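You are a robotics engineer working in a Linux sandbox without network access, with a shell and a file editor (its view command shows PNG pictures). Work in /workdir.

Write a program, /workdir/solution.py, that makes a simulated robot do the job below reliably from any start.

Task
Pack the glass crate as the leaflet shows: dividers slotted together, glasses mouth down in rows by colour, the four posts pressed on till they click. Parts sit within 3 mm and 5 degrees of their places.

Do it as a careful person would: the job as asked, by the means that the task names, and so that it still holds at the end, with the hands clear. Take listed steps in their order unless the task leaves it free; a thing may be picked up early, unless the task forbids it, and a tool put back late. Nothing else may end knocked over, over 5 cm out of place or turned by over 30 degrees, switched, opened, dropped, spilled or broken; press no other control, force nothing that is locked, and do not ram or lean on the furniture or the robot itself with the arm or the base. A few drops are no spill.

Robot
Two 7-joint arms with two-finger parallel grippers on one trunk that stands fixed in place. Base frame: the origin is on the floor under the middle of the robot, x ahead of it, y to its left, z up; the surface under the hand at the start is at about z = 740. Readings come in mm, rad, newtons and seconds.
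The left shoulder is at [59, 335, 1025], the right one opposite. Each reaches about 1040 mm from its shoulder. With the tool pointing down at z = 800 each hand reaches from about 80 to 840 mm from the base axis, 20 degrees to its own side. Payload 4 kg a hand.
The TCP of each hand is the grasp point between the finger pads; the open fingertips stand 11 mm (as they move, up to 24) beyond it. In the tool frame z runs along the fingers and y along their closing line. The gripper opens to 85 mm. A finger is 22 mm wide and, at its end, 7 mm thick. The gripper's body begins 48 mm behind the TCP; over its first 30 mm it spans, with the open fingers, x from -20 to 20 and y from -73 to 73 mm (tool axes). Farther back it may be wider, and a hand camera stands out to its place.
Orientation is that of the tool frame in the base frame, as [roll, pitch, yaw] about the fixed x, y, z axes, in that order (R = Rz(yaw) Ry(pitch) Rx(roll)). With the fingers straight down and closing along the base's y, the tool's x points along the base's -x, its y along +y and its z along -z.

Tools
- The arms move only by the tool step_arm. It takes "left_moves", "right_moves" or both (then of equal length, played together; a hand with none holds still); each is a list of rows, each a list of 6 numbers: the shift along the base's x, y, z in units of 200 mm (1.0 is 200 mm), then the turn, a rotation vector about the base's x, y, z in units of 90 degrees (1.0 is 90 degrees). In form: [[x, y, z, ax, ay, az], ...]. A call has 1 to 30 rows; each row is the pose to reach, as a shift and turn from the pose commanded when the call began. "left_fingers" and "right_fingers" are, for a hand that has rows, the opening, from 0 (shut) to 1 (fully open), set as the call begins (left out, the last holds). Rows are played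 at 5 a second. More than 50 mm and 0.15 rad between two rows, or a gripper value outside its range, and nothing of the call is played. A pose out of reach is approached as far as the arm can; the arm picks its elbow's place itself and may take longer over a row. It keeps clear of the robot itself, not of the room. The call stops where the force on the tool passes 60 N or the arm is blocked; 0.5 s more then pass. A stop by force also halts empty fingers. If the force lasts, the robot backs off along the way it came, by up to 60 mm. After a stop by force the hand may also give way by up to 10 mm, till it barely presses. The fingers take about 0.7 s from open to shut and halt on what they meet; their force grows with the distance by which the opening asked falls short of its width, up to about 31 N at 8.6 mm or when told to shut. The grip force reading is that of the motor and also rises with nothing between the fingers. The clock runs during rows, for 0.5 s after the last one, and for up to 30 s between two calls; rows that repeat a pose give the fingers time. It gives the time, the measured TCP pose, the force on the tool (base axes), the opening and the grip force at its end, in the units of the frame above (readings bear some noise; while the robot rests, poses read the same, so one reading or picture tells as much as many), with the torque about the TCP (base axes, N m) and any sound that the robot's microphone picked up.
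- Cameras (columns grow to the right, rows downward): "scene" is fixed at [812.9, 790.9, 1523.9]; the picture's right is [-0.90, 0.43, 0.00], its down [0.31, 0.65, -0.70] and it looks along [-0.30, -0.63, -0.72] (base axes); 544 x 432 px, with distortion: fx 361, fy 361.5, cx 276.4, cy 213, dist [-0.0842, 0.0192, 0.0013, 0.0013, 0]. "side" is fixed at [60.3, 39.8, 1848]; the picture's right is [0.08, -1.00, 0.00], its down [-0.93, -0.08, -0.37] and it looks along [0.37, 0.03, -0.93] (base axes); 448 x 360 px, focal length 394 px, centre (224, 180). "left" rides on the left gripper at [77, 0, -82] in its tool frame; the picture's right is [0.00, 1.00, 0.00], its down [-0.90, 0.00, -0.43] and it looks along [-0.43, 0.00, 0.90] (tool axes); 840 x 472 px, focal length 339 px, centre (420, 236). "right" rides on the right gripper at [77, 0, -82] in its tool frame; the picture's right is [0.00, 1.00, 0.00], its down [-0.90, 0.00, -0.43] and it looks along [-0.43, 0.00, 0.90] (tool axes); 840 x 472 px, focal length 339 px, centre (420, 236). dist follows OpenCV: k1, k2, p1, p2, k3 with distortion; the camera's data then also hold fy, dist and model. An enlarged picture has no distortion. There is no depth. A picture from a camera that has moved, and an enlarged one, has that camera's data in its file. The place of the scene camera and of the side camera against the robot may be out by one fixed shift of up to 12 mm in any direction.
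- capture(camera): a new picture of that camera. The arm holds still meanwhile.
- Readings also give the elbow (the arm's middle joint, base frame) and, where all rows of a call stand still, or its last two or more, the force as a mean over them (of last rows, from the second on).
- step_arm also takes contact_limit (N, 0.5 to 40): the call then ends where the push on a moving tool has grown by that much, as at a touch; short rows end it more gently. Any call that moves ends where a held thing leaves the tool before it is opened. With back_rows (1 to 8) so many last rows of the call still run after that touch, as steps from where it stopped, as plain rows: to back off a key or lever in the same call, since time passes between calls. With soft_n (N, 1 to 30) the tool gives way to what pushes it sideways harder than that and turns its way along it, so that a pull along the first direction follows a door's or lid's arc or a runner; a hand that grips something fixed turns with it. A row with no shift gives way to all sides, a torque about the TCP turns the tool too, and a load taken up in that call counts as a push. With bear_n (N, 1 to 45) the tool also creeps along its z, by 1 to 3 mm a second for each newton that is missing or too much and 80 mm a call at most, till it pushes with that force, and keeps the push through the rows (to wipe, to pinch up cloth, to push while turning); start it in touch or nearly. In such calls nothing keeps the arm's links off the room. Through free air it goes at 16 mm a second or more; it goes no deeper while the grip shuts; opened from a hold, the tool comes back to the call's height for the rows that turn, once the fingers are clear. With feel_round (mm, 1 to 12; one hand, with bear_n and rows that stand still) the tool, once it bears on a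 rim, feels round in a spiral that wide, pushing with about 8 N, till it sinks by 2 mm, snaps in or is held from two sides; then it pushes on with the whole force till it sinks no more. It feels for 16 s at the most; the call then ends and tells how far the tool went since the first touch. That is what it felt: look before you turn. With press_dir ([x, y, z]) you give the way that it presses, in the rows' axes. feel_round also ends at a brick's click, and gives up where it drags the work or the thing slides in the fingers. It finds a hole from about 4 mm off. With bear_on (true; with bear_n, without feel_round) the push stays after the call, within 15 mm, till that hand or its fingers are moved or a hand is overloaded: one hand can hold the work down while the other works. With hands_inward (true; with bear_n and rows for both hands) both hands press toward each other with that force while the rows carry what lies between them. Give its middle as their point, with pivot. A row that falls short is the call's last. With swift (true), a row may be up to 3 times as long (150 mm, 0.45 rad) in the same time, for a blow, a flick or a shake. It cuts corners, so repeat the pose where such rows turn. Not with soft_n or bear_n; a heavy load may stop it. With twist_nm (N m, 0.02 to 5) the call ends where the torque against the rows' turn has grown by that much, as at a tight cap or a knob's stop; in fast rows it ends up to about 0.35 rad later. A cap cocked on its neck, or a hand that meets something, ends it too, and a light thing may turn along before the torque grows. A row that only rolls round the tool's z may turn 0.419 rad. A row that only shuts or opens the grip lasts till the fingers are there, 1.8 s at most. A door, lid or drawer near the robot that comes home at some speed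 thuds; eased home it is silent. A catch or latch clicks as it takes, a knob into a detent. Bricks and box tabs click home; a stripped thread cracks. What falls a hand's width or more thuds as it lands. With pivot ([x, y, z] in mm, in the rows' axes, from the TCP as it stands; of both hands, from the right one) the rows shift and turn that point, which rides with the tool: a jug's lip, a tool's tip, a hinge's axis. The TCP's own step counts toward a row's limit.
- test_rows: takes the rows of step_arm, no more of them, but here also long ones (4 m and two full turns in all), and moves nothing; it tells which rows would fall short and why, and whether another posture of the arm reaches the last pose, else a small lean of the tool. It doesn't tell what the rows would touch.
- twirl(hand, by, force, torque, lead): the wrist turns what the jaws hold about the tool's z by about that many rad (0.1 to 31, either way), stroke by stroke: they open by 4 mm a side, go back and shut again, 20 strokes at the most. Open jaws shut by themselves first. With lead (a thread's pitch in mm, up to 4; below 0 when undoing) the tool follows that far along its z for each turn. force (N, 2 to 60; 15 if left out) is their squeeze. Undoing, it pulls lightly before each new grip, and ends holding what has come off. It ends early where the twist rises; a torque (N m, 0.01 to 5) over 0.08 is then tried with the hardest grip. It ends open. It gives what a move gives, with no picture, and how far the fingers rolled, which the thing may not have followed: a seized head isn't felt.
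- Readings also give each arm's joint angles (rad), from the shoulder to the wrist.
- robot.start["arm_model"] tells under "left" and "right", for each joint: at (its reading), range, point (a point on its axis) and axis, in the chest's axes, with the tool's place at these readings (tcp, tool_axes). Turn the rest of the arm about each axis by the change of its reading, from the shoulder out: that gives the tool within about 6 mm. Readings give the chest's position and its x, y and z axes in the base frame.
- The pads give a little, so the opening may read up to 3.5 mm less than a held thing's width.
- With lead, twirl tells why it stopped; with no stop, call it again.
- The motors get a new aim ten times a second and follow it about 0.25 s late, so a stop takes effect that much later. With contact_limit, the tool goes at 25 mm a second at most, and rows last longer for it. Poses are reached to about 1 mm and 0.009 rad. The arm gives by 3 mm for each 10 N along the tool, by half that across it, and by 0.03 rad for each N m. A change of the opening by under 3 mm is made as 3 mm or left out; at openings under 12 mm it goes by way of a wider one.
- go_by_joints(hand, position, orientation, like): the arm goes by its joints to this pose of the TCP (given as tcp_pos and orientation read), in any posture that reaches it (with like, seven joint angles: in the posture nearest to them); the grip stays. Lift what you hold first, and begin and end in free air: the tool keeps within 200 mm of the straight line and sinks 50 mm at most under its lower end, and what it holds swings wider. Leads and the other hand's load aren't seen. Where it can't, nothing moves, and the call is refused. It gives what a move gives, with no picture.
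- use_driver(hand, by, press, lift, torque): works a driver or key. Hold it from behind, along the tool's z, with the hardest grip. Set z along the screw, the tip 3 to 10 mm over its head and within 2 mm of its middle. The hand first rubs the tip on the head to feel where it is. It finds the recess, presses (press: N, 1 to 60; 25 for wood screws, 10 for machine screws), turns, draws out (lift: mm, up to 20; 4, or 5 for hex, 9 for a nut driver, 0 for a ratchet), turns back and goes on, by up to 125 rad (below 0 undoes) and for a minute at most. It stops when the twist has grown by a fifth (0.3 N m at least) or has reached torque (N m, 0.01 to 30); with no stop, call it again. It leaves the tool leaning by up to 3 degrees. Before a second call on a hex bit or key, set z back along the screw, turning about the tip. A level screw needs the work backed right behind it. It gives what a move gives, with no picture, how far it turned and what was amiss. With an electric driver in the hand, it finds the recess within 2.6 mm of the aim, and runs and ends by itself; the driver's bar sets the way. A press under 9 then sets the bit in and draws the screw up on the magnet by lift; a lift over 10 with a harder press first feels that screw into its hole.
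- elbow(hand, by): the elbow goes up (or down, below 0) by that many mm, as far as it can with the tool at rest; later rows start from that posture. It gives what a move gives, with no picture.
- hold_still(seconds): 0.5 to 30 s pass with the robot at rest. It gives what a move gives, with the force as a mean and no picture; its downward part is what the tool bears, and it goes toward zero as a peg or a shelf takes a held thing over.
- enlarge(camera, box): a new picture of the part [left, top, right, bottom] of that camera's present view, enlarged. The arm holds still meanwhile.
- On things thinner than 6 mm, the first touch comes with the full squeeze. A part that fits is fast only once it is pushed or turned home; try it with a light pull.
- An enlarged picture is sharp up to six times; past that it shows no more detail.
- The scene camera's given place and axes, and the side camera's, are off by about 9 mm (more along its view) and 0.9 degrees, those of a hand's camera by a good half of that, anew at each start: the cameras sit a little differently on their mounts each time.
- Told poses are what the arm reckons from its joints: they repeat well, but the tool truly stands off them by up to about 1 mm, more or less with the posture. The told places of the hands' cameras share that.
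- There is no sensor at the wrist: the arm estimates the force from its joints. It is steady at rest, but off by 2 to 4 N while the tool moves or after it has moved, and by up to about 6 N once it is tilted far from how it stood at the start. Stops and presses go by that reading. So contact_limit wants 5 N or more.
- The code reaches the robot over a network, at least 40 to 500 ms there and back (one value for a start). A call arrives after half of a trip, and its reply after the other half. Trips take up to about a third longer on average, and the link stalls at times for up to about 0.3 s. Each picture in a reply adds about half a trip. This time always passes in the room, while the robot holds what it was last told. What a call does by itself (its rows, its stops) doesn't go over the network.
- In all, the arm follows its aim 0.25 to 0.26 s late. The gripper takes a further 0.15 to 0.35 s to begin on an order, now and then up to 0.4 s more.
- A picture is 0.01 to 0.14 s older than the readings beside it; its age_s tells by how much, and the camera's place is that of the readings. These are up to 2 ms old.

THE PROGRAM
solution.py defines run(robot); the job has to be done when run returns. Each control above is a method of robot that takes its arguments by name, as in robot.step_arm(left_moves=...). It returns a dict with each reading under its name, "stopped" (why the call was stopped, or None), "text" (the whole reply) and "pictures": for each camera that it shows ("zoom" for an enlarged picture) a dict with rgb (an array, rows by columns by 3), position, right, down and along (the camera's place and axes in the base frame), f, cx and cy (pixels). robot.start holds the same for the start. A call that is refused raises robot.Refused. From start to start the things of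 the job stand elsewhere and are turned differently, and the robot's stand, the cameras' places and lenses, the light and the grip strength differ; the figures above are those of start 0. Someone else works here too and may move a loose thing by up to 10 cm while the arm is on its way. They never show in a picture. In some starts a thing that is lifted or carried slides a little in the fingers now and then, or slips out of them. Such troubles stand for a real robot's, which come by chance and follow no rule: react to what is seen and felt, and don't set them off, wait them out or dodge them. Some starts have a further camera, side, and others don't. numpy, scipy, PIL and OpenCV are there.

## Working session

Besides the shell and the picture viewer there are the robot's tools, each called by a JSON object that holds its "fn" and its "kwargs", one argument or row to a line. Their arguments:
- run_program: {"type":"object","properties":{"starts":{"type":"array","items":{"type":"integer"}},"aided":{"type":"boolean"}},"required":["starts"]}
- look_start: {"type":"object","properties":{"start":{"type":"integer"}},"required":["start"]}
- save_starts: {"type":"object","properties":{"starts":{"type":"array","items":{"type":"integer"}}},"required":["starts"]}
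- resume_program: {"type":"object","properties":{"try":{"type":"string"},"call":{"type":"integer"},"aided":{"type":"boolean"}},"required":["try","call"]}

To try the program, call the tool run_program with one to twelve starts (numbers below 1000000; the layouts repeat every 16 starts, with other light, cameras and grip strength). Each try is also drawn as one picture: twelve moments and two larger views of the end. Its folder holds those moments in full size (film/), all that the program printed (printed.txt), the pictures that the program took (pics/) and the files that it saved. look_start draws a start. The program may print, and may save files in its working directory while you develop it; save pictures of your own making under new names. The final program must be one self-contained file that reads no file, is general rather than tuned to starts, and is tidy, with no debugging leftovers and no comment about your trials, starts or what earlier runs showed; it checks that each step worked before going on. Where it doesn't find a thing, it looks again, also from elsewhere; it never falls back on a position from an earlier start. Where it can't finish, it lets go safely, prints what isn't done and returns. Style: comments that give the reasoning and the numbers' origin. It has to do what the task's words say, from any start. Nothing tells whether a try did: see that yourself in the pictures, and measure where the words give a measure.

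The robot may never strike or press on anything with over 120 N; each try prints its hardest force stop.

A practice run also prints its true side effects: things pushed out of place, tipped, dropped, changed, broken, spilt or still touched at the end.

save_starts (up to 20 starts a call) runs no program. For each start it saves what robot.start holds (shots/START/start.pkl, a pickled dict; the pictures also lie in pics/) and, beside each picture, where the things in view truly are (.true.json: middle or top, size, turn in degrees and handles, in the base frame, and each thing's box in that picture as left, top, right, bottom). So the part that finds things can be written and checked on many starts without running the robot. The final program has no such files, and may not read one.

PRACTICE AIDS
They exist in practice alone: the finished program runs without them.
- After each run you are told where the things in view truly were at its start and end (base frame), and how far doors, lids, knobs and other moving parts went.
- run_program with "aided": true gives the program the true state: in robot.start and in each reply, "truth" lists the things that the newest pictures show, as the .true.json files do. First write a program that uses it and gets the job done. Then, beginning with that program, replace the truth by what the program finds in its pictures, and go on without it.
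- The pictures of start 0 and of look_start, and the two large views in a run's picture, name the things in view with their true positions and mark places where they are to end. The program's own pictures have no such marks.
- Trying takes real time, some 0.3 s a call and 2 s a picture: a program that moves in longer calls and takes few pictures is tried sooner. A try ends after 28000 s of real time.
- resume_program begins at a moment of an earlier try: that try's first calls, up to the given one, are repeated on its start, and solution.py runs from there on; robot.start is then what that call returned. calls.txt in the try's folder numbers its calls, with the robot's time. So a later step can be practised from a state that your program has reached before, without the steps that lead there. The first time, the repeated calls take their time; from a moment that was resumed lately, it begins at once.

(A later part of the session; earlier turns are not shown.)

```bash
cd /workdir && cat dev/p9_job.py
```

```text
# ---------------------------------------------------------------------------
# The job
# ---------------------------------------------------------------------------
# Over its place a part is first held high enough to clear all that is in the crate, then just
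# over what it has to enter.
LOOK_HEIGHT = {"divider": 74.0, "glass": 72.0, "post": 32.0}
ENTRY_HEIGHT = {"divider": 45.0, "glass": 45.0, "post": 16.0}
# How much lower than reckoned the floor is felt for; a divider's height in the hand shows poorly.
OVERTRAVEL = {"divider": 20.0, "glass": 3.0}
OPEN_TO_LEAVE = {"divider": 12.0, "glass": 7.0, "post": 8.0}        # more than the part's width
LEAST_SHARE = {"divider": 0.5, "glass": 0.33, "post": 0.5}          # of its edges, for a part to count as seen
DETOUR = {PACK: 0.0, SHIFT: 2.4, PASS: 3.0}
MEETING_HEIGHT = 960.0      # a level hand's camera hangs 103 mm lower, and clears the packed crate
TRIES = 6


class NoRoom(Setback):
    """There is nowhere to put down what a hand holds."""


class Job(Scene):
    def __init__(self, robot):
        super().__init__(robot)
        self.failed = []        # poses (TCP, axes) that didn't work

    # ----- choosing how -----
    def pose_cost(self, hand, tcp, axes, openings, obstacles):
        """0 for a pose that is easy and has room all round; from about 3 on it is likely to fail."""
        strain = max(hand.strain(tcp, axes), hand.strain(np.r_[tcp[:2], TRAVEL_HEIGHT], axes))
        if strain > 2:
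            return 99.0
        over_floor = hand_skin(tcp, axes, max(openings))[2:, ..., 2].min() - TRAY       # all but the fingers
        room = min(over_floor, *(hand_clearance(tcp, axes, opening, obstacles) for opening in openings))
        failures = sum(1 + 2 * (np.trace(axes.T @ other_axes) > 2.8)                    # within 25 degrees
                       for other, other_axes in self.failed if np.linalg.norm(tcp - other) < 30)
        return 6 * strain ** 2 + max(0.0, 8 - room) ** 2 / 25 + 6 * max(0.0, 0.5 - room) + failures

    def grasp_cost(self, hand, grasp, obstacles):
        return (self.pose_cost(hand, grasp.tcp, grasp.axes, (grasp.width, grasp.width + grasp.play), obstacles)
                + grasp.lean / 60 + 2 / grasp.play + DETOUR[grasp.use] + grasp.width / 60 * (grasp.use == SHIFT))

    def packing_options(self, hand, grasp, held, place):
        """Pairs of cost and yaw for putting a part that is held like this into its place."""
        target = self.in_place(place)
        obstacles = self.obstacles(target.origin, but=grasp.part)
        deepest = target.origin - 3 * UP * (place.kind == "post")          # the pads give under the press
        yaws = bearing(target.axes[:, 0]) + np.arange(0, 360, 180 if place.kind == "divider" else 15)
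        return [(self.pose_cost(hand, *pose_for(held, deepest, yaw), [grasp.width + OPEN_TO_LEAVE[place.kind]], obstacles), yaw)
                for yaw in yaws]

    def grasp_options(self, hand, parts, place=None, use=None):
        """Pairs of cost and (hand, grasp) for taking one of these parts, and for packing it there."""
        options, packing = [], {}
        for part in parts:
            obstacles = self.obstacles(part.middle, but=part)
            # What lies in the crate is in the way of all else; a doubtful find may be false.
            urgency = 8.0 * self.over_crate(part.middle) - 4 * max(0.0, SURE_SHARE - part.share)
            for grasp in grasps_of(part, use):
                cost = self.grasp_cost(hand, grasp, obstacles) - urgency
                if place and grasp.use == PACK:
                    hold = tuple(np.round(grasp.held.origin))
                    if hold not in packing:
                        packing[hold] = min(self.packing_options(hand, grasp, grasp.held, place))[0]
                    cost += packing[hold]
                options.append((cost, (hand, grasp)))
        return options

    def choose(self, place):
        """The hand and the grasp by which a part gets to this place most easily."""
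        parts = [part for part in self.loose if part.name == place.name]
        hand = self.hand_for(place.kind)
        options = self.grasp_options(hand, parts, place)
        if any(self.hand_near(part.middle) is not hand for part in parts):
            options += [(cost + 1, choice) for cost, choice in self.grasp_options(self.other(hand), parts, place)]
        if not options:
            raise Setback(f"no {place.name} was found that can be taken")
        hand, grasp = cheapest(options)
        print('chose', grasp.part.name, grasp.part.middle.round(), hand.side, grasp.use, 'yaw %.0f lean %.0f w %.0f+%.0f cost %.2f' % (stand_of(grasp.axes)[0], grasp.lean, grasp.width, grasp.play, min(o[0] for o in options)), np.round(grasp.point), 't', hand.reply['time_s'])  #D
        return hand, grasp

    # ----- taking and putting down -----
    def take(self, hand, grasp):
        """Looks at the part again from just above, since it may have been moved, and takes it."""
        part, closing = grasp.part, grasp.axes[:, 1]
        up = unit(UP - closing[2] * closing)            # along the pads
        self.make_way(hand)
        self.failed.append((grasp.tcp, grasp.axes))     # until it has worked
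        self.trouble = part.middle
        hand.travel(grasp.tcp + 50 * up, grasp.axes, grasp.width + grasp.play)
        seen = seen_closely(hand.look(), part)
        print('   refind', seen.origin - part.origin, round(seen.share, 2))  #D
        if seen.share < LEAST_SHARE[part.kind]:
            raise Setback(f"the {part.name} isn't where it was")
        grasp = grasp.on(seen)
        hand.pose_at(grasp.tcp + 50 * up, grasp.axes)
        met = hand.feel(grasp.tcp + 10 * up * grasp.to_floor - hand.tcp, step=5.0)
        if grasp.to_floor and not met and hand.feel(grasp.tcp - hand.tcp, 6.0, 1.5):
            # The tips are aimed 3 mm under the part; they reach farther as they close.
            met = (hand.tcp - grasp.tcp) @ up > 5.5
            print('   floor', hand.tcp - grasp.tcp, hand.force)  #D
            hand.shift(1.2 * up, 2.0)
        if met:
            raise Setback(f"the fingers met something on their way to the {part.name}")
        hand.close_on(grasp)
        self.failed.pop()
        self.trouble = None
        self.loose.remove(part)
        self.vacated.append(seen)
        hand.shift(20 * up, 10.0)
        hand.rise()

    def rests_for(self, part):
        """Poses in which a part could be put down: where one of its kind stood, or for a post
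        along the middle of the tray that the dividers have left, or where a glass stood."""
        if part.kind != "post":
            return [spot.moved(spot.origin, spot.axes @ turn_z(turn)) for spot in self.vacated if spot.kind == part.kind
                    for turn in range(0, 360, 180 if part.kind == "divider" else 90)]
        spots = [self.tray.origin + x * self.tray.axes[:, 0] for x in (-60, -20, 20, 60)]
        spots += [spot.origin for spot in self.vacated if spot.kind == "glass" and spot.lean < 1]
        foot = np.r_[part.middle[:2], part.skin()[:, 2].min()]
        return [part.within(foot, np.eye(3)).out_of(spot, turn_z(turn)) for spot in spots for turn in range(0, 360, 30)]

    def set_aside(self, hand):
        """Puts the held part down on a free spot, so that it is easy to take from there, and returns it."""
        options = []
        for rest in self.rests_for(hand.grasp.part):
            grasp, obstacles = hand.grasp.on(rest), self.obstacles(rest.middle)
            room = np.linalg.norm(obstacles - rest.middle, axis=1).min(initial=45.0)
            cost = self.pose_cost(hand, grasp.tcp, grasp.axes, [grasp.width + 10], obstacles) + (45 - room) / 4
            if cost < 12 and grasp.lean < 60 and not self.over_crate(rest.middle):
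                options.append((cost + min([9.0] + [self.grasp_cost(hand, g, obstacles) for g in grasps_of(rest, PACK)[:3]]), grasp))
        if not options:
            raise NoRoom(f"the {hand.side} hand reaches no free spot for the {hand.held.name}")
        grasp = cheapest(options)
        self.make_way(hand)
        hand.travel(grasp.tcp + 50 * UP, grasp.axes)
        hand.pose_at(grasp.tcp + 50 * UP, grasp.axes)
        if not hand.feel(-38 * UP, step=5.0):
            hand.feel(-14 * UP, 6.0, 1.5)
        print('   laid', grasp.part.middle, hand.tcp - grasp.tcp, hand.force)  #D
        part = hand.let_go(10)
        part.share = 1.0
        self.loose.append(part)
        return part

    def look_in_hand(self, hand):
        """A picture that tells how the part lies in the fingers, and in which it is then veiled.
        A part slides the way that is down, now or when it was lifted."""
        view = hand.look()
        downs = [-hand.axes[2], -hand.grasp.axes[2]]
        held = seen_in_hand(view, hand.held, downs[:1 + (angle_between(*downs) > 20)])
        print('   held', held.middle - hand.held.middle, 'tilt %.1f' % (upright_tilt(held) - upright_tilt(hand.held)), round(held.share, 2), 'w', hand.opening)  #D
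        if held.share > 0.4:
            hand.held = held
        view.veil(hand.carried.skin())
        return view

    # ----- from hand to hand, for a part that doesn't stand as it is to be packed -----
    def meeting(self, giver, taker):
        """The giver's pose (TCP, axes) and the taker's grasp that suit both arms best. Each arm
        stays on its own side, and they meet beside the crate where they can."""
        held, across = giver.held, unit(SHOULDER[taker.side] - SHOULDER[giver.side])
        skin = hand_skin(np.zeros(3), np.eye(3), giver.grasp.width + giver.grasp.play, 4).reshape(-1, 3)
        widest = max(grasp.play for grasp in grasps_of(held, PACK, 180))
        takes = [((30 - hand_clearance(g.tcp, g.axes, g.width + g.play, skin, 30.0)) ** 2 / 150, g)
                 for g in grasps_of(held, PACK, 180) if g.play == widest]
        gives = []
        for aside in (-220, 0, 220):
            spot = np.array([430.0, self.crate[1] + aside, MEETING_HEIGHT])
            obstacles = self.obstacles(spot)
            obstacles = obstacles[obstacles[:, 2] > MEETING_HEIGHT - 130]
            for lean, swing, yaw in itertools.product((10, 30, 45, 60, 75, 88), (0, -30, 30, -60, 60), range(0, 360, 30)):
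                axes = turned_by(lean * heading(bearing(across) + swing - 90)) @ tool_axes(yaw)
                tcp = spot - axes @ held.middle
                cost = max(self.pose_cost(giver, place, axes, [giver.grasp.width], obstacles) for place in (tcp, tcp - 80 * across))
                gives.append((cost + 0.8 * (aside == 0) + lean / 200 + axes[0, 2] ** 2, tcp, axes, obstacles))
        best = (12.0, None)
        for (cost, tcp, axes, obstacles), (crowding, grasp) in itertools.product(sorted(gives, key=lambda give: give[0]), takes):
            along = axes @ grasp.axes[:, 2]
            if cost + crowding < best[0] and along[2] < -0.02 and along @ across < 0.1:
                grasp = grasp.on(held.out_of(tcp, axes))
                total = cost + crowding + grasp.lean / 200 + along[0] ** 2 + max(
                    self.pose_cost(taker, grasp.tcp - back * along, grasp.axes, [grasp.width], obstacles) for back in (0, 130))
                best = min(best, (total, (tcp, axes, grasp)), key=lambda option: option[0])
        if best[1] is None:
            raise Setback(f"the hands can't pass the {held.name} as it is held")
        print('   meeting %.2f' % best[0], best[1][0], best[1][1][:, 2], best[1][2].tcp, best[1][2].axes[:, 2])  #D
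        return best[1]

    def hand_over(self, giver):
        """Passes the held part to the other hand, which it returns."""
        taker = self.other(giver)
        self.look_in_hand(giver)
        tcp, axes, grasp = self.meeting(giver, taker)
        along, own_side = grasp.axes[:, 2], 80 * unit(SHOULDER[giver.side] * [0, 1, 0])
        self.make_way(giver)
        self.failed += [(tcp, axes), (grasp.tcp, grasp.axes)]
        giver.rise(MEETING_HEIGHT - 20)
        giver.park()
        taker.rise(grasp.tcp[2] - 130 * along[2])
        taker.go(grasp.tcp - 130 * along, grasp.axes, grasp.width + grasp.play)
        try:
            giver.go(tcp + own_side, axes)
            giver.pose_at(tcp, axes)
            self.look_in_hand(giver)
            grasp = grasp.on(giver.carried)
            taker.go(grasp.tcp - 50 * along, grasp.axes, rest=2)
            seen = seen_in_air(taker.look(), giver.carried, giver.axes)
            print('   in air', (seen.middle - giver.carried.middle) @ grasp.axes, angle_between(seen.axes[:, 2], giver.carried.axes[:, 2]), round(seen.share, 2))  #D
            grasp = grasp.on(seen) if seen.share > 0.4 else grasp
            taker.pose_at(grasp.tcp - 50 * grasp.axes[:, 2], grasp.axes)
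            if taker.feel(grasp.tcp - taker.tcp, step=4.0):
                raise Setback(f"the {taker.side} hand met something on its way to the {grasp.part.name}")
            taker.close_on(grasp)
            giver.let_go(giver.grasp.play, -60 * giver.axes[:, 2])
            del self.failed[-2:]
        finally:
            taker.shift(-120 * taker.axes[:, 2], 20.0)
            giver.shift(own_side, 20.0)
        giver.park()
        return taker

    # ----- packing -----
    def fetch(self, place):
        """Takes a part for this place and returns the hand. Where a fallen one lies hemmed in, what
        leaves the fingers no room is moved away first."""
        for _ in range(3):
            hand, grasp = self.choose(place)
            room, nearest = min([(15.0, None)] + [(hand_clearance(grasp.tcp, grasp.axes, grasp.width + grasp.play, part.skin()), part)
                                                  for part in self.loose if part.name != place.name], key=lambda pair: pair[0])
            options = self.grasp_options(hand, [nearest]) if room < 0.5 else []
            if not options:
                break
            print('   clearing', nearest.name, nearest.middle, room)  #D
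            self.take(*cheapest(options))
            self.set_aside(hand)
        self.take(hand, grasp)
        return hand

    def regrasp(self, hand, place):
        """Returns the hand that holds this one's part, once it is held the way it can be packed."""
        if hand.grasp.use == PASS:
            return self.hand_over(hand)
        if hand.grasp.use == SHIFT:
            options = self.grasp_options(hand, [self.set_aside(hand)], place, PACK)
            if not options:
                raise Setback(f"the {place.name} didn't come to lie flat")
            self.take(*cheapest(options))
        return hand

    def aim(self, hand, place, yaw):
        """Carries the held part over its place. From a picture of both it works out the hand's
        pose with the part in its place."""
        kind = place.kind
        tcp, axes = pose_for(hand.held, self.in_place(place).origin, yaw)
        # A divider is drawn back so that the far wall shows, a post so that its peg does.
        aside = {"divider": -35.0, "glass": 0.0, "post": 14.0 if upright_tilt(hand.held) > -25 else -22.0}[kind]
        hand.travel(tcp + LOOK_HEIGHT[kind] * UP + aside * heading(yaw), axes)
        view = self.look_in_hand(hand)
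        if kind == "post":
            peg, share = fit_peg(view, self.crate, place.origin)
            print('   peg', peg - self.in_place(place).origin, round(share, 2))  #D
            if share < 0.6:
                self.crate_lost(hand)
            target = place.moved(peg)
        else:
            target = self.in_place(place, self.crate_in(hand, view))
        if kind == "divider":
            yaw += wrapped(bearing(target.axes[:, 0]) - bearing(axes @ hand.held.axes[:, 0]), 180)
        return pose_for(hand.held, np.r_[target.origin[:2], self.in_place(place).origin[2]], yaw)

    def press_on(self, hand, seat):
        """Presses a held post down till it clicks, which takes about 15 N; from 28 N on it slides
        in the fingers. The peg's top is 10 mm over its seat."""
        clicks = hand.clicks
        hand.feel((seat - hand.tcp[2] - 8) * UP, step=1.5)
        print('   touched', hand.tcp[2] - seat, hand.force)  #D
        for push in (20, 27):
            if hand.clicks == clicks:
                hand.feel(-14 * UP, push, 1.0)
                print('   pressed', hand.tcp[2] - seat, hand.force)  #D
            if hand.clicks == clicks and hand.tcp[2] - seat > 5:
                hand.feel_round(4, 20)
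                print('   felt round', hand.tcp[2] - seat, hand.force)  #D

    def press_from_above(self, hand, post):
        """Presses a post that is on its peg with the shut fingertips, harder than a grip can:
        push fits go home with 30 N at most."""
        tcp = post.at(POST_HEIGHT * UP) + (fingertip(0) + 20) * UP
        self.make_way(hand)
        hand.travel(tcp, tool_axes(hand.middle_yaw(tcp)), 0.0)
        hand.pose_at(tcp, hand.axes)
        clicks = hand.clicks
        hand.feel(-26 * UP, step=1.5)
        if hand.clicks == clicks:
            hand.feel(-18 * UP, 35.0, 1.0)
        print('   pressed top', hand.tcp - tcp, hand.force)  #D
        hand.shift(30 * UP, 10.0)

    def lower_in(self, hand, place, yaw):
        """One attempt to bring the held part into its place, where it is then let go. Caught on a
        wall or a divider it stops 18 mm or more too high; a little less is a slide in the fingers."""
        kind, clicks = place.kind, hand.clicks
        tcp, axes = self.aim(hand, place, yaw)
        hand.pose_at(tcp + LOOK_HEIGHT[kind] * UP, axes)
        if hand.feel((ENTRY_HEIGHT[kind] - LOOK_HEIGHT[kind]) * UP, step=5.0):
            return False
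        hand.pose_at(tcp + ENTRY_HEIGHT[kind] * UP, axes)
        print('   aimed', hand.tcp - tcp)  #D
        if kind == "post":
            self.press_on(hand, tcp[2])
        else:
            hand.feel((tcp[2] - hand.tcp[2] - OVERTRAVEL[kind]) * UP)
        print('   lowered', hand.tcp - tcp, hand.force)  #D
        # A post that has come down its peg sticks there; pulling it off would lift the crate.
        if hand.clicks == clicks and hand.tcp[2] - tcp[2] > (4 if kind == "post" else 12):
            return False
        self.trouble = hand.tcp         # until the part has been seen in its place
        hand.let_go(OPEN_TO_LEAVE[kind])
        if kind == "post" and hand.clicks == clicks:
            self.press_from_above(hand, self.in_place(place))
        return True

    def insert(self, hand, place):
        for _ in range(3):
            self.make_way(hand)
            options = self.packing_options(hand, hand.grasp, hand.held, place)
            yaw = cheapest(options)
            print('   place yaw %.0f cost %.2f' % (yaw, min(options)[0]))  #D
            try:
                if self.lower_in(hand, place, yaw):
                    return
                print(f"The {place.name} didn't go in.")
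            except OutOfReach as setback:
                print(f"Setback: {setback}.")
                self.failed.append(pose_for(hand.held or hand.grasp.held, self.in_place(place).origin, yaw))
                if not hand.held:
                    raise
            hand.shift(45 * UP, 10.0)
        raise Setback(f"the {place.name} wouldn't go in")

    def check(self, hand, place):
        """Looks whether the part sits in its place. A divider's height shows only from the side."""
        hand.rise()
        if place.kind == "divider":
            middle = in_crate(self.crate, -2.5 * place.origin * [1, 1, 0])
            hand.go(np.r_[middle[:2], TRAVEL_HEIGHT + 20], tool_axes(hand.yaw), rest=2)
        view = hand.look()
        target = self.in_place(place, None if place.kind == "post" else self.crate_in(hand, view))
        seen = seen_in_place([view], target)
        print('   check', (seen.middle - target.middle) @ target.axes, '%.1f deg' % angle_between(seen.axes[:, 2], UP), round(seen.share, 2))  #D
        if seen.share < 0.35 or not sits_in(seen, target):
            raise Setback(f"the {place.name} isn't seen in its place")

    def pack(self, place):
        for hand in self.hands:
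            if hand.held and hand.held.name != place.name:
                self.set_aside(hand)
        hand = next((hand for hand in self.hands if hand.held), None)
        if not hand and (place.kind not in self.searched or all(part.name != place.name for part in self.loose)):
            self.search(place)
        if place in self.packed:
            return
        target, clicks = self.in_place(place), self.left.clicks + self.right.clicks
        on_peg = [part for part in self.loose if part.kind == "post" == place.kind and apart(part.middle, target.middle) < 6]
        if on_peg and not hand:
            hand = self.left
            self.loose.remove(on_peg[0])
            self.press_from_above(hand, target)
        else:
            hand = self.regrasp(hand or self.fetch(place), place)
            self.insert(hand, place)
        if place.kind != "post" or self.left.clicks + self.right.clicks == clicks:
            self.check(hand, place)
        self.trouble = None
        self.packed.append(place)

    def inspect(self, tolerance):
        """Looks the packed glasses over from two sides, as they have play in their cells and later
        work may have shifted them. One that is off by more than `tolerance` is to be packed anew."""
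        hand, sights = self.right, {place: [] for place in self.packed if place.kind == "glass"}
        self.make_way(hand)
        for side in (-60, 60):
            view = hand.look_at(self.crate, 250, hand.middle_yaw(in_crate(self.crate, UP)) + side, 70)
            crate = self.crate_in(hand, view)
            for place, seen in sights.items():
                seen.append(seen_in_place([view], self.in_place(place, crate)))
                seen[-1].origin -= self.in_place(place, crate).origin
        for place, seen in sights.items():
            off = np.average([s.origin for s in seen], axis=0, weights=[s.share ** 2 + 1e-3 for s in seen])
            print('inspect', place.name, off @ turn_z(self.crate[2]), [(s.origin[:2].round(1).tolist(), round(s.share, 2)) for s in seen])  #D
            if np.hypot(*off[:2]) > tolerance:
                self.packed.remove(place)
                self.loose.append(self.in_place(place).moved(self.in_place(place).origin + off))
                self.loose[-1].share = 1.0

    def recover(self):
        """After a setback both hands go up, and what they hold is put down to be taken anew."""
        for hand in self.hands:
            if hand.tcp[2] < hand.travel_height - 40:
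                hand.shift(30 * UP, 10.0)
            hand.rise()
        for hand in self.hands:
            if hand.held:
                with contextlib.suppress(NoRoom):       # it is then tried again as it is held
                    self.set_aside(hand)

    def persist(self, step, *arguments):
        for tries in range(TRIES):
            try:
                if tries:
                    self.recover()
                return step(*arguments)
            except Setback as setback:
                print(f"Setback: {setback}.")
                self.searched.clear()
                if isinstance(setback, Dropped):
                    self.trouble = setback.place
        raise Setback(f"a step failed {TRIES} times over")

    def do(self):
        """Packs up to the last glass and then up to the last post, each time till all sits well.
        Of the 3 mm allowed, the pictures' own error takes some."""
        self.persist(self.prepare)
        for kinds, tolerances in ((("divider", "glass"), (2.2, 2.6, None)), (("glass", "post"), (2.6, 2.8, None))):
            for tolerance in tolerances:
                waiting = [place for place in self.places if place.kind in kinds and place not in self.packed]
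                for place in waiting:
                    if place not in self.packed:
                        self.persist(self.pack, place)
                if waiting and tolerance:
                    self.persist(self.inspect, tolerance)

    def leave(self):
        """Takes the hands clear. What one still holds is set aside, or else lowered till it rests."""
        for hand in self.hands:
            with contextlib.suppress(Setback):
                hand.rise()
                if hand.held:
                    self.set_aside(hand)
            with contextlib.suppress(Setback):
                if hand.held:
                    hand.feel((TABLE - hand.tcp[2]) * UP, 6.0)
                    hand.let_go(10)
                hand.park()


def run(robot):
    job = Job(robot)
    try:
        job.do()
    except Setback as setback:
        print(f"Giving up: {setback}.")
    job.leave()
    undone = [place.name for place in job.places if place not in job.packed]
    print("Not packed: " + ", ".join(undone) if undone else "The crate is packed.")
```

```bash
cd /workdir && cat dev/p8_scene.py dev/p7_grasps.py
```

```text
# ---------------------------------------------------------------------------
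# What is known of the table, and looking for what isn't
# ---------------------------------------------------------------------------
def leaflet():
    """Each part at its place in the crate's frame, in the leaflet's order: the white dividers
    (slots up) square to the labelled wall, the black ones across them, green glasses in the
    row farthest from the label, then orange, then blue, and a post on each corner."""
    guides, cells = (-GUIDE_AT, GUIDE_AT), (-CELL_PITCH, 0.0, CELL_PITCH)
    return ([Part("divider", "white", (x, 0, FLOOR), turn_z(90)) for x in guides]
            + [Part("divider", "black", (0, y, FLOOR), np.eye(3)) for y in guides]
            + [Part("glass", colour, (x, y, FLOOR), np.eye(3))
               for colour, y in zip(("green", "orange", "blue"), cells[::-1]) for x in cells]
            + [Part("post", "red", corner, np.eye(3)) for corner in box_corners(*[(-BOSS_AT, BOSS_AT)] * 2, [BOSS_TOP])])


# Each hand's half of the table as (middle, half width), and the camera's (place, yaw, tilt)
# for pictures that show all of it from at least two sides.
AREA = {"left": ((450.0, 350.0), 330.0), "right": ((570.0, -230.0), 380.0)}
SURVEYS = {
    "left": [((500, 130, 1080), 110, -5), ((580, 340, 1080), 180, 5), ((500, 560, 1080), 250, -5)],
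    "right": [((520, -20, 1100), 255, -5), ((740, -250, 1120), 180, -20), ((560, -280, 1100), 180, 0),
              ((520, -420, 1100), 105, -5)]}
SURE_SHARE = 0.55           # a glass that stands on its base passes for an upturned one with up to this
CRATE_SHARE = 0.62          # true fits have 0.7 and more, one that is off by the rim's groove under 0.6


def same_part(a, b):
    """Whether two finds would fill the same space."""
    if a.kind != b.kind:
        return False
    if a.kind == "divider":
        gap = np.abs((b.middle - a.middle) @ a.axes)
        return bool(np.all(gap < (DIVIDER_LENGTH / 2, 14, 20)) and abs(a.axes[:, 0] @ b.axes[:, 0]) > 0.97)
    return np.linalg.norm(a.middle - b.middle) < {"glass": 40, "post": 17}[a.kind]


class Scene:
    """The hands, the crate, and each part as it was last seen."""

    def __init__(self, robot):
        self.hands = self.left, self.right = Hand(robot, "left"), Hand(robot, "right")
        self.crate = self.tray = None
        self.places = leaflet()
        self.packed = []        # of the places
        self.loose = []         # parts still to pack
        self.vacated = []       # parts as they stood when they were taken
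        self.holders = []       # dividers as they stood in their holders
        self.searched = set()   # the kinds whose loose parts are known, as nothing has gone wrong since
        self.trouble = None     # where something last went wrong

    def other(self, hand):
        return self.left if hand is self.right else self.right

    def hand_for(self, kind):
        return self.right if kind == "glass" else self.left

    def hand_near(self, place):
        return self.left if place[1] > self.crate[1] else self.right

    def make_way(self, hand):
        """Gets the other arm out of this one's way, and this one into a good posture."""
        self.other(hand).park()
        if hand.wound_up:
            print('unwinding', hand.side, hand.joints)  #D
            hand.unwind()

    def in_place(self, place, crate=None):
        crate = self.crate if crate is None else crate
        return place.out_of(in_crate(crate, (0, 0, 0)), turn_z(crate[2]))

    def over_crate(self, point):
        return np.abs((point - in_crate(self.crate, (0, 0, 0))) @ turn_z(self.crate[2]))[:2].max() < BOSS_AT + BOSS_RADIUS

    def known_parts(self):
        return [self.in_place(place) for place in self.packed] + self.loose

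    def obstacles(self, near, but=None):
        """Points of everything known that a hand at this place could touch."""
        walls = [placed(line((-106, y, z), (106, y, z), 36), turn_z(a), 0.0)[:, 0] for a in (0, 90, 180, 270)
                 for y, z in ((WALL_INNER, WALL_TOP), (WALL_OUTER, WALL_TOP), (WALL_OUTER, 20))]
        pegs = box_corners((-BOSS_AT, BOSS_AT), (-BOSS_AT, BOSS_AT), [PEG_TOP])
        # Two clips, 12 mm high, keep a divider upright.
        clips = [d.at(box_corners((-76, -66, 66, 76), (-5, 5), (4, 12))) for d in self.holders]
        points = np.concatenate([in_crate(self.crate, np.concatenate(walls + [pegs])), self.tray.skin()] + clips
                                + [part.skin() for part in self.known_parts() if part is not but])
        return points[np.linalg.norm(points - near, axis=1) < 420]

    # ----- the crate -----
    def prepare(self):
        """Sets both hand cameras right, and finds the crate and its label."""
        views = []
        for hand in self.hands:
            view = hand.look()
            hand.unwind()
            hand.mount, share = mount_by_fingers([view, hand.look()])
            print(hand.side, 'mount', hand.mount, round(share, 2), hand.joints)  #D
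            view.remount(hand.mount)
            views.append(view.veil_fingers())
        self.crate = self.find_crate(self.right, (500.0, 20.0), 260.0, views)
        redness = {}
        for hand, sides in ((self.right, ((90, 200), (180, 70), (225, 70))), (self.left, ((270, 200), (0, 200), (135, 70)))):
            self.make_way(hand)
            views = [hand.look_at(self.crate, 230, self.crate[2] + side, back) for side, back in sides]
            hand.mount, self.crate, share = mount_by_crate(views, hand.mount, self.crate)
            print(hand.side, 'mount', hand.mount, self.crate, round(share, 2))  #D
            if share < 0.6:
                raise Setback("the crate's edges don't fit its pictures")
            for view in views:
                view.remount(hand.mount)
                self.read_label(view, redness)
        # A label measures 35 and more, a bare wall 1.
        for turn in sorted((0, 90, 180, 270), key=lambda turn: turn in redness):
            if max(redness.values(), default=0) < 12:
                hand = self.left if turn == 180 else self.right
                self.make_way(hand)
                self.read_label(hand.look_at(self.crate, 190, self.crate[2] + turn + 90, 190), redness)
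        print('labels', redness)  #D
        if max(redness.values(), default=0) < 12:
            raise Setback("the crate's label wasn't found")
        self.crate[2] += max(redness, key=redness.get)

    def read_label(self, view, redness):
        for turn in (0, 90, 180, 270):
            seen = label_redness(view, self.crate + [0, 0, turn, 0])
            if seen is not None:
                redness[turn] = max(seen, redness.get(turn, 0))

    def views_round(self, hand, place, height=270.0):
        """Pictures of a place from three sides, each taken when it is asked for."""
        self.make_way(hand)
        obstacles = self.tray.skin() if self.tray else np.zeros((0, 3))
        for side in (0, -70, 70):
            yield hand.look_at(place, height, hand.middle_yaw(np.r_[place[:2], TABLE]) + side, 110, obstacles)

    def find_crate(self, hand, centre, span, views=()):
        """Searches these pictures, and then new ones."""
        for view in itertools.chain(views, self.views_round(hand, centre, 330.0)):
            crate, share = fit_crate(view, search_crate(view, centre, span, TABLE))
            print('find_crate', crate, round(share, 2))  #D
            if share > CRATE_SHARE + 0.03:
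                return crate
        raise Setback("the crate wasn't found")

    def crate_in(self, hand, view):
        """The crate as this picture shows it, with the picture's own errors."""
        crate, share = fit_crate(view, self.crate)
        print('   crate', crate - self.crate, round(share, 2))  #D
        if share < CRATE_SHARE:
            self.crate_lost(hand)
        self.crate = np.r_[crate[:3], self.crate[3]]
        return crate

    def crate_lost(self, hand):
        """Finds the crate anew and ends the step. Taking it to have turned by less than 45
        degrees keeps its label's side."""
        crate = self.find_crate(hand, self.crate[:2], 140.0)
        self.crate = np.r_[crate[:2], self.crate[2] + wrapped(crate[2] - self.crate[2], 90), self.crate[3]]
        raise Setback("the crate wasn't seen where it had been")

    # ----- the parts -----
    def survey(self, hand, kind):
        """Pictures of this hand's half of the table. They also tell where the parts are that a
        search for another kind has to keep clear of."""
        self.make_way(hand)
        views = [hand.look_from(np.array(eye, float), tool_axes(yaw, tilt)) for eye, yaw, tilt in SURVEYS[hand.side]]
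        for view in views:
            view.veil(in_crate(self.crate, box_corners((-116, 116), (-116, 116), (0, 50))))
            for place in self.packed:
                view.veil(self.in_place(place).skin())
        if hand is self.left:
            self.tray = Tray(views, *AREA["left"])
        resident = "post" if hand is self.left else "glass"
        if resident != kind and resident not in self.searched:
            self.loose = [part for part in self.loose if part.kind != resident] + self.resting(resident, views, *AREA[hand.side])
        return views

    def outlooks(self, kind):
        """Ever more sets of pictures to search, each with the middle and half width of what it shows."""
        hand = self.hand_for(kind)
        yield self.survey(hand, kind), *AREA[hand.side]
        yield list(self.views_round(hand, self.crate)), self.crate[:2], 220.0
        yield self.survey(self.other(hand), kind), *AREA[self.other(hand).side]

    def resting(self, kind, views, centre, span):
        """Parts that rest as they are laid out, best first."""
        if kind == "glass":
            found = find_glasses(views, centre, span)
        elif kind == "post":
            found = find_posts(views, centre, span, self.tray.floor_at)
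        else:
            found = find_dividers(views, self.tray.origin, 190, bearing(self.tray.axes[:, 1]) + np.arange(-4.0, 4.1), self.tray.floor_at)
            self.holders = max(self.holders, found, key=len)
        return sorted(found, key=lambda part: -part.share)

    def fallen(self, kind, colours, views, centre, span):
        """Parts of these colours, however they lie, best first."""
        if kind == "divider":
            found = find_fallen_dividers(views, centre, span, self.crate)
        else:
            found = []
            for colour in colours:
                # Neighbours of one colour would run together into one lump.
                unveiled = [view.clear.copy() for view in views]
                for view, part in itertools.product(views, self.known_parts()):
                    if part.colour == colour:
                        view.veil(part.skin())
                found += find_fallen_round(views, centre, span, kind, colour)
                for view, clear in zip(views, unveiled):
                    view.clear = clear
        return sorted(found, key=lambda part: -part.share)

    def missing(self, kind):
        """The colours of which fewer parts are known than the leaflet shows."""
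        known = self.known_parts() + [hand.held for hand in self.hands if hand.held]
        return sorted({place.colour for place in self.places if place.kind == kind and
                       sum(p.name == place.name for p in known) < sum(p.name == place.name for p in self.places)})

    def note(self, parts):
        """Takes in those of these finds that are new. One that fell into a place of its own is packed."""
        for part in parts:
            if (part.colour in self.missing(part.kind) and not any(same_part(known, part) for known in self.known_parts())
                    and not in_crate_wall(self.crate, part)):
                print('   found', part.name, part.middle.round(), 'lean %.0f' % part.lean, 'x' if part.kind == 'divider' else 'z', part.axes[:, 0 if part.kind == 'divider' else 2], round(part.share, 2))  #D
                filled = [place for place in self.places if part.kind != "post" and sits_in(part, self.in_place(place))]
                self.packed += filled
                self.loose += [] if filled else [part]

    def search(self, place):
        """Finds the loose parts of this place's kind, first where the last trouble was, and looks
        farther afield as long as one is missing. Doubtful finds only make up what is left."""
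        kind, spot = place.kind, self.trouble
        self.loose, self.trouble = [part for part in self.loose if part.kind != kind], None
        if spot is not None:
            outlook = list(self.views_round(self.hand_near(spot), spot)), spot[:2], 170.0
            self.note([part for part in self.resting(kind, *outlook) if part.share > SURE_SHARE])
            self.note(self.fallen(kind, [place.colour], *outlook))
        for outlook in self.outlooks(kind):
            found = self.resting(kind, *outlook)
            self.note([part for part in found if part.share > SURE_SHARE])
            print('outlook', kind, np.round(outlook[1]), len(found), 'missing', self.missing(kind))  #D
            if self.missing(kind):
                self.note(self.fallen(kind, self.missing(kind), *outlook) + found)
            if not self.missing(kind):
                break
        self.searched.add(kind)


# ---------------------------------------------------------------------------
# Grasps, and seeing parts from close by
# ---------------------------------------------------------------------------
PACK, PASS, SHIFT = "pack it", "pass it to the other hand", "lay it elsewhere"
GLASS_WIDTH = 46.5          # where the fingertips meet it, 42 mm from its mouth
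ON_ITS_SIDE = turn_y(-90.0)         # from the base's axes to those of a part that lies along x
OVERTURNED = np.diag([1.0, -1.0, -1.0])


class Grasp:
    """Where on a part the middle of the fingertips goes and how the tool stands (both in the
    part's frame), how wide the part is there, how much wider the fingers come in, and what the
    grasp is good for. With `to_floor` the fingertips may meet what the part lies on."""

    def __init__(self, part, point, stand, width, play, use=PACK, to_floor=False):
        self.part, self.point, self.stand = part, point, stand
        self.width, self.play, self.use, self.to_floor = width, play, use, to_floor
        self.axes = part.axes @ stand
        self.tcp = part.at(point) - fingertip(width) * self.axes[:, 2]
        self.held = part.within(self.tcp, self.axes)
        self.lean = angle_between(self.axes[:, 2], -UP)

    def on(self, part):
        """The same grasp on the part in another place."""
        return Grasp(part, self.point, self.stand, self.width, self.play, self.use, self.to_floor)


def divider_grasps(part):
    # By its faces, 14 mm off its middle, so that the camera is right over one end.
    grasps = [Grasp(part, (x, 0, DIVIDER_HEIGHT - 15), tool_axes(yaw), DIVIDER_THICKNESS, 20)
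              for x, yaw in ((-14, 0), (14, 180))]
    # To pass it on, one hand holds it well to one end, which leaves the middle to the other.
    for x, yaw in itertools.product((-72, -58, -44, 44, 58, 72), (0, 180)):
        grasps += [Grasp(part, (x, 0, 15), OVERTURNED @ tool_axes(yaw), DIVIDER_THICKNESS, 20, PASS),
                   Grasp(part, (x, 0, DIVIDER_HEIGHT - 15), tool_axes(yaw), DIVIDER_THICKNESS, 20, PASS)]
        # One that lies flat is pinched by its long edges, with the fingertips level.
        along = part.axes[:, 0] * np.cos(np.radians(yaw))
        stand = part.axes.T @ tool_axes(bearing(along), 90 - angle_between(along, UP))
        across, through = np.abs(stand[2, 1]), np.abs(stand[1, 1])
        if across > 0.75:
            point = np.array([x, 0, DIVIDER_HEIGHT / 2]) + (5 + through * DIVIDER_HEIGHT / 2) * stand[:, 2]
            grasps += [Grasp(part, point, stand, DIVIDER_HEIGHT * across + DIVIDER_THICKNESS * through, play, PASS, True)
                       for play in (12, 7)]
    return grasps


def glass_grasps(part):
    yaws = range(0, 360, 15)
    # The fingertips stay 6 mm over the dividers.
    grasps = [Grasp(part, 42 * UP, tool_axes(yaw, tilt), GLASS_WIDTH, play)
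              for yaw in yaws for tilt in (0, -10, -20, -30) for play in (18, 10)]
    # One that stands on its base or lies is held near its mouth, which leaves the base free.
    grasps += [Grasp(part, 24 * UP, OVERTURNED @ tool_axes(yaw, tilt), 2 * GLASS_MOUTH - 1, 14, PASS)
               for yaw in yaws for tilt in (0, -20, -35)]
    return grasps + [Grasp(part, (10, 0, along), ON_ITS_SIDE @ tool_axes(yaw, tilt), 2 * GLASS_MOUTH - 2, play, PASS)
                     for yaw in (0, 180) for tilt in (0, -20, 20, -40, 35) for along in (14, 22) for play in (16, 9)]


def post_grasps(part):
    width = 2 * POST_RADIUS
    if part.lean < 30:
        return [Grasp(part, 14 * UP, tool_axes(yaw, tilt), width, 10) for yaw in range(0, 360, 15) for tilt in (0, -15, -30, -45)]
    # A lying post, whose x points down, stands up when the tool swings by 90 degrees. At a tilt
    # over 44 the camera would meet the table.
    grasps = [Grasp(part, (1, 0, along), ON_ITS_SIDE @ tool_axes(180, tilt), width, 10)
              for along in (13, 17, 20) for tilt in (44, 40, 35)]
    # Where there is no room for that it is first laid elsewhere: by its sides, or by its ends
    # where something lies close beside it.
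    grasps += [Grasp(part, (depth, 0, along), ON_ITS_SIDE @ tool_axes(yaw, tilt), width, 10, SHIFT)
               for yaw in (0, 180) for along in (8, 16, 24)
               for tilt, depth in ((0, 4), (0, 2.5), (-20, 2), (-40, 1), (-55, 0), (20, 2), (35, 1))]
    return grasps + [Grasp(part, (depth, aside, POST_HEIGHT / 2), ON_ITS_SIDE @ tool_axes(yaw, tilt), POST_HEIGHT, 10, SHIFT)
                     for yaw in (90, 270) for aside in (0, -6, 6)
                     for tilt, depth in ((0, 6), (0, 3.5), (-20, 4), (-35, 2), (20, 4), (30, 3))]


def grasps_of(part, use=None, steepest=58.0):
    """All grasps, or those of one use, whose tool leans by no more than `steepest`."""
    grasps = {"divider": divider_grasps, "glass": glass_grasps, "post": post_grasps}[part.kind](part)
    return [grasp for grasp in grasps if grasp.lean <= steepest and use in (None, grasp.use)]


def upright_tilt(held):
    """The tool's tilt at which a held part's z points up."""
    z = held.axes[:, 2]
    return float(np.degrees(np.arctan2(-z[0], -z[2])))


def pose_for(held, origin, yaw):
    """The hand's (TCP, axes) that holds a part upright with its origin there."""
    axes = tool_axes(yaw, upright_tilt(held))
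    return origin - axes @ held.origin, axes


def by_its_ends(view, divider, shifts):
    """The divider moved by the shift that suits its ends best; they are too few of its edges for
    a fit to mind them. At an end there is an edge across that doesn't run on, as one behind it
    would, and the long edges stop."""
    edges = divider_shape((view.eye - divider.origin) @ divider.axes)
    across = np.abs(edges[:, 1, 0]) < 0.5
    onward = edges[:, 1] * (0, DIVIDER_THICKNESS + 1, DIVIDER_HEIGHT)
    scores = -0.008 * np.linalg.norm(shifts, axis=1)
    for way in (-1, 1):
        last = way * edges[:, 0, 0] > DIVIDER_LENGTH / 2 - 20
        for chosen, moved, weight in ((across, 0, 1.5), (across, onward, -0.6), (across, -onward, -0.6),
                                      (~across, 0, 1.0), (~across, (22 * way, 0, 0), -1.0)):
            samples = placed(edges, np.eye(3), moved)[chosen & last]
            scores += weight * view.score_shifts(placed(samples, divider.axes, divider.origin), "lab", shifts)
    return divider.moved(divider.origin + shifts[scores.argmax()])


def seen_closely(view, part):
    """A part that rests within some mm of where it is thought to be, as this picture shows it."""
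    if part.kind == "divider":
        frame = turn_z(bearing(part.axes[:, 0]))
        part = part.sought(view, grid((0, 1), (10, 0.5), (0, 1)), grid((0, 1), (0, 1), (4, 0.4)), frame)
        part = part.fitted([view], (0.1, 1, 0.1, 0.01, 0.01, 1), frame, reaches=(3, 2))
        lower = part.origin - view.eye
        lower = frame[:, 1] * (lower @ frame[:, 1]) / -lower[2] - UP           # keeps the long edges where they show
        part = by_its_ends(view, part, grid((25, 0.5), (9, 1.5)) @ np.array([part.axes[:, 0], lower]))
        return part.fitted([view], (1, 1, 0.5, 0.01, 0.01, 1), frame, reaches=(3, 2, 2))
    lying = part.lean > 30 and part.lean < 150
    turns, turning = grid((0, 1), (0, 1), (16 * lying, 4)), 4 if lying else 0.01
    if part.kind == "post":
        part = part.sought(view, grid((7, 1.0), (7, 1.0), (0, 1)), turns, channel="hue")
        return part.fitted([view], (2, 2, 0.5, 0.01, 0.01, turning))
    # From afar, a glass on a tray may have been taken for one on the table, or the other way round.
    standing = part.lean < 1 and part.origin[2] < TRAY + 4
    starts = [part] + [part.moved(np.r_[part.origin[:2], foot]) for foot in (TABLE, TRAY) if standing]
    return max((start.sought(view, grid((9, 1.0), (9, 1.0), (0, 1)), turns)
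                .fitted([view], (2, 2, 0.3, 0.01, 0.01, turning), reaches=(3, 2, 2)) for start in starts),
               key=lambda fit: fit.share)


def seen_in_hand(view, held, slides):
    """The held part as the picture shows it. The pads fix its y, and its turn about x and z.
    It may have slid along any of these directions (tool frame), so each is tried in steps;
    nothing but a clearly better fit is taken for a slide."""
    shape = post_top_shape if held.kind == "post" else None
    if held.kind == "divider":
        divider = held.out_of(view.tcp, view.axes)
        held = by_its_ends(view, divider, grid((20, 0.5)) * divider.axes[:, 0]).within(view.tcp, view.axes)

    def fit(shift, turn=0.0):
        start = held.nudged(np.r_[shift, 0, turn, 0], np.eye(3)).out_of(view.tcp, view.axes)
        seen = start.fitted([view], (1.5, 0.5, 1.5, 0.3, 1.5, 0.3), view.axes, shape, reaches=(5, 3, 2, 2))
        return seen.share - min(0.012 * np.linalg.norm(shift), 0.12) - 0.01 * abs(turn), seen

    fits = [fit(np.zeros(3))] + [fit(far * way * [1, 0, 1]) for way in slides for far in np.arange(2.5, 21, 2.5)]
    if max(worth for worth, _ in fits) < 0.5:
        fits += [fit(shift, turn) for shift in grid((6, 3), (0, 1), (6, 3)) for turn in (-12, -6, 0, 6, 12)]
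    seen = max(fits, key=lambda f: f[0])[1]
    held = seen.within(view.tcp, view.axes)
    held.share = seen.share
    return held


def seen_in_air(view, part, holder):
    """A part in the other hand, whose tool has the axes `holder`, as this picture shows it.
    Pinched by its edges, a divider may have rolled between the pads."""
    turns = grid((21, 7) if part.kind == "divider" else (0, 1), (6, 1.5), (0, 1))
    shifts = grid((9, 1.5), (9, 1.5), (6, 3)) @ (holder.T @ view.axes).T
    shifts = shifts[np.abs(shifts[:, 1]) < 4.6]             # the pads hold it in their middle
    return part.sought(view, shifts, turns, holder).fitted([view], (2, 2, 2, 4, 2, 1), holder, reaches=(3, 2, 2))


def seen_in_place(views, part):
    """A packed part, as these pictures show it."""
    if part.kind == "divider":          # the guides fix all but its height and pitch
        starts = [part.nudged(np.array([0, 0, up, 0, 0, 0.0]), part.axes) for up in (0, 4, 8)]
        spread = (1, 0.3, 3, 0.3, 2, 0.2)
    else:
        starts = [part.moved(part.origin + shift) for shift in grid((2.5, 2.5), (2.5, 2.5), (0, 1))]
        spread = (2, 2, 0.5, 0.5, 0.5, 0.01)
    return max((start.fitted(views, spread, part.axes, reaches=(4, 3, 2)) for start in starts), key=lambda fit: fit.share)


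def sits_in(part, place):
    """Whether a part is in this place. A glass has 5 mm of play toward the corners of its cell."""
    aligned = part.kind != "divider" or abs(part.axes[:, 0] @ place.axes[:, 0]) > 0.997
    return (part.name == place.name and aligned and apart(part.middle, place.middle) < 6
            and abs(part.middle[2] - place.middle[2]) < 3 and angle_between(part.axes[:, 2], place.axes[:, 2]) < 4)
```

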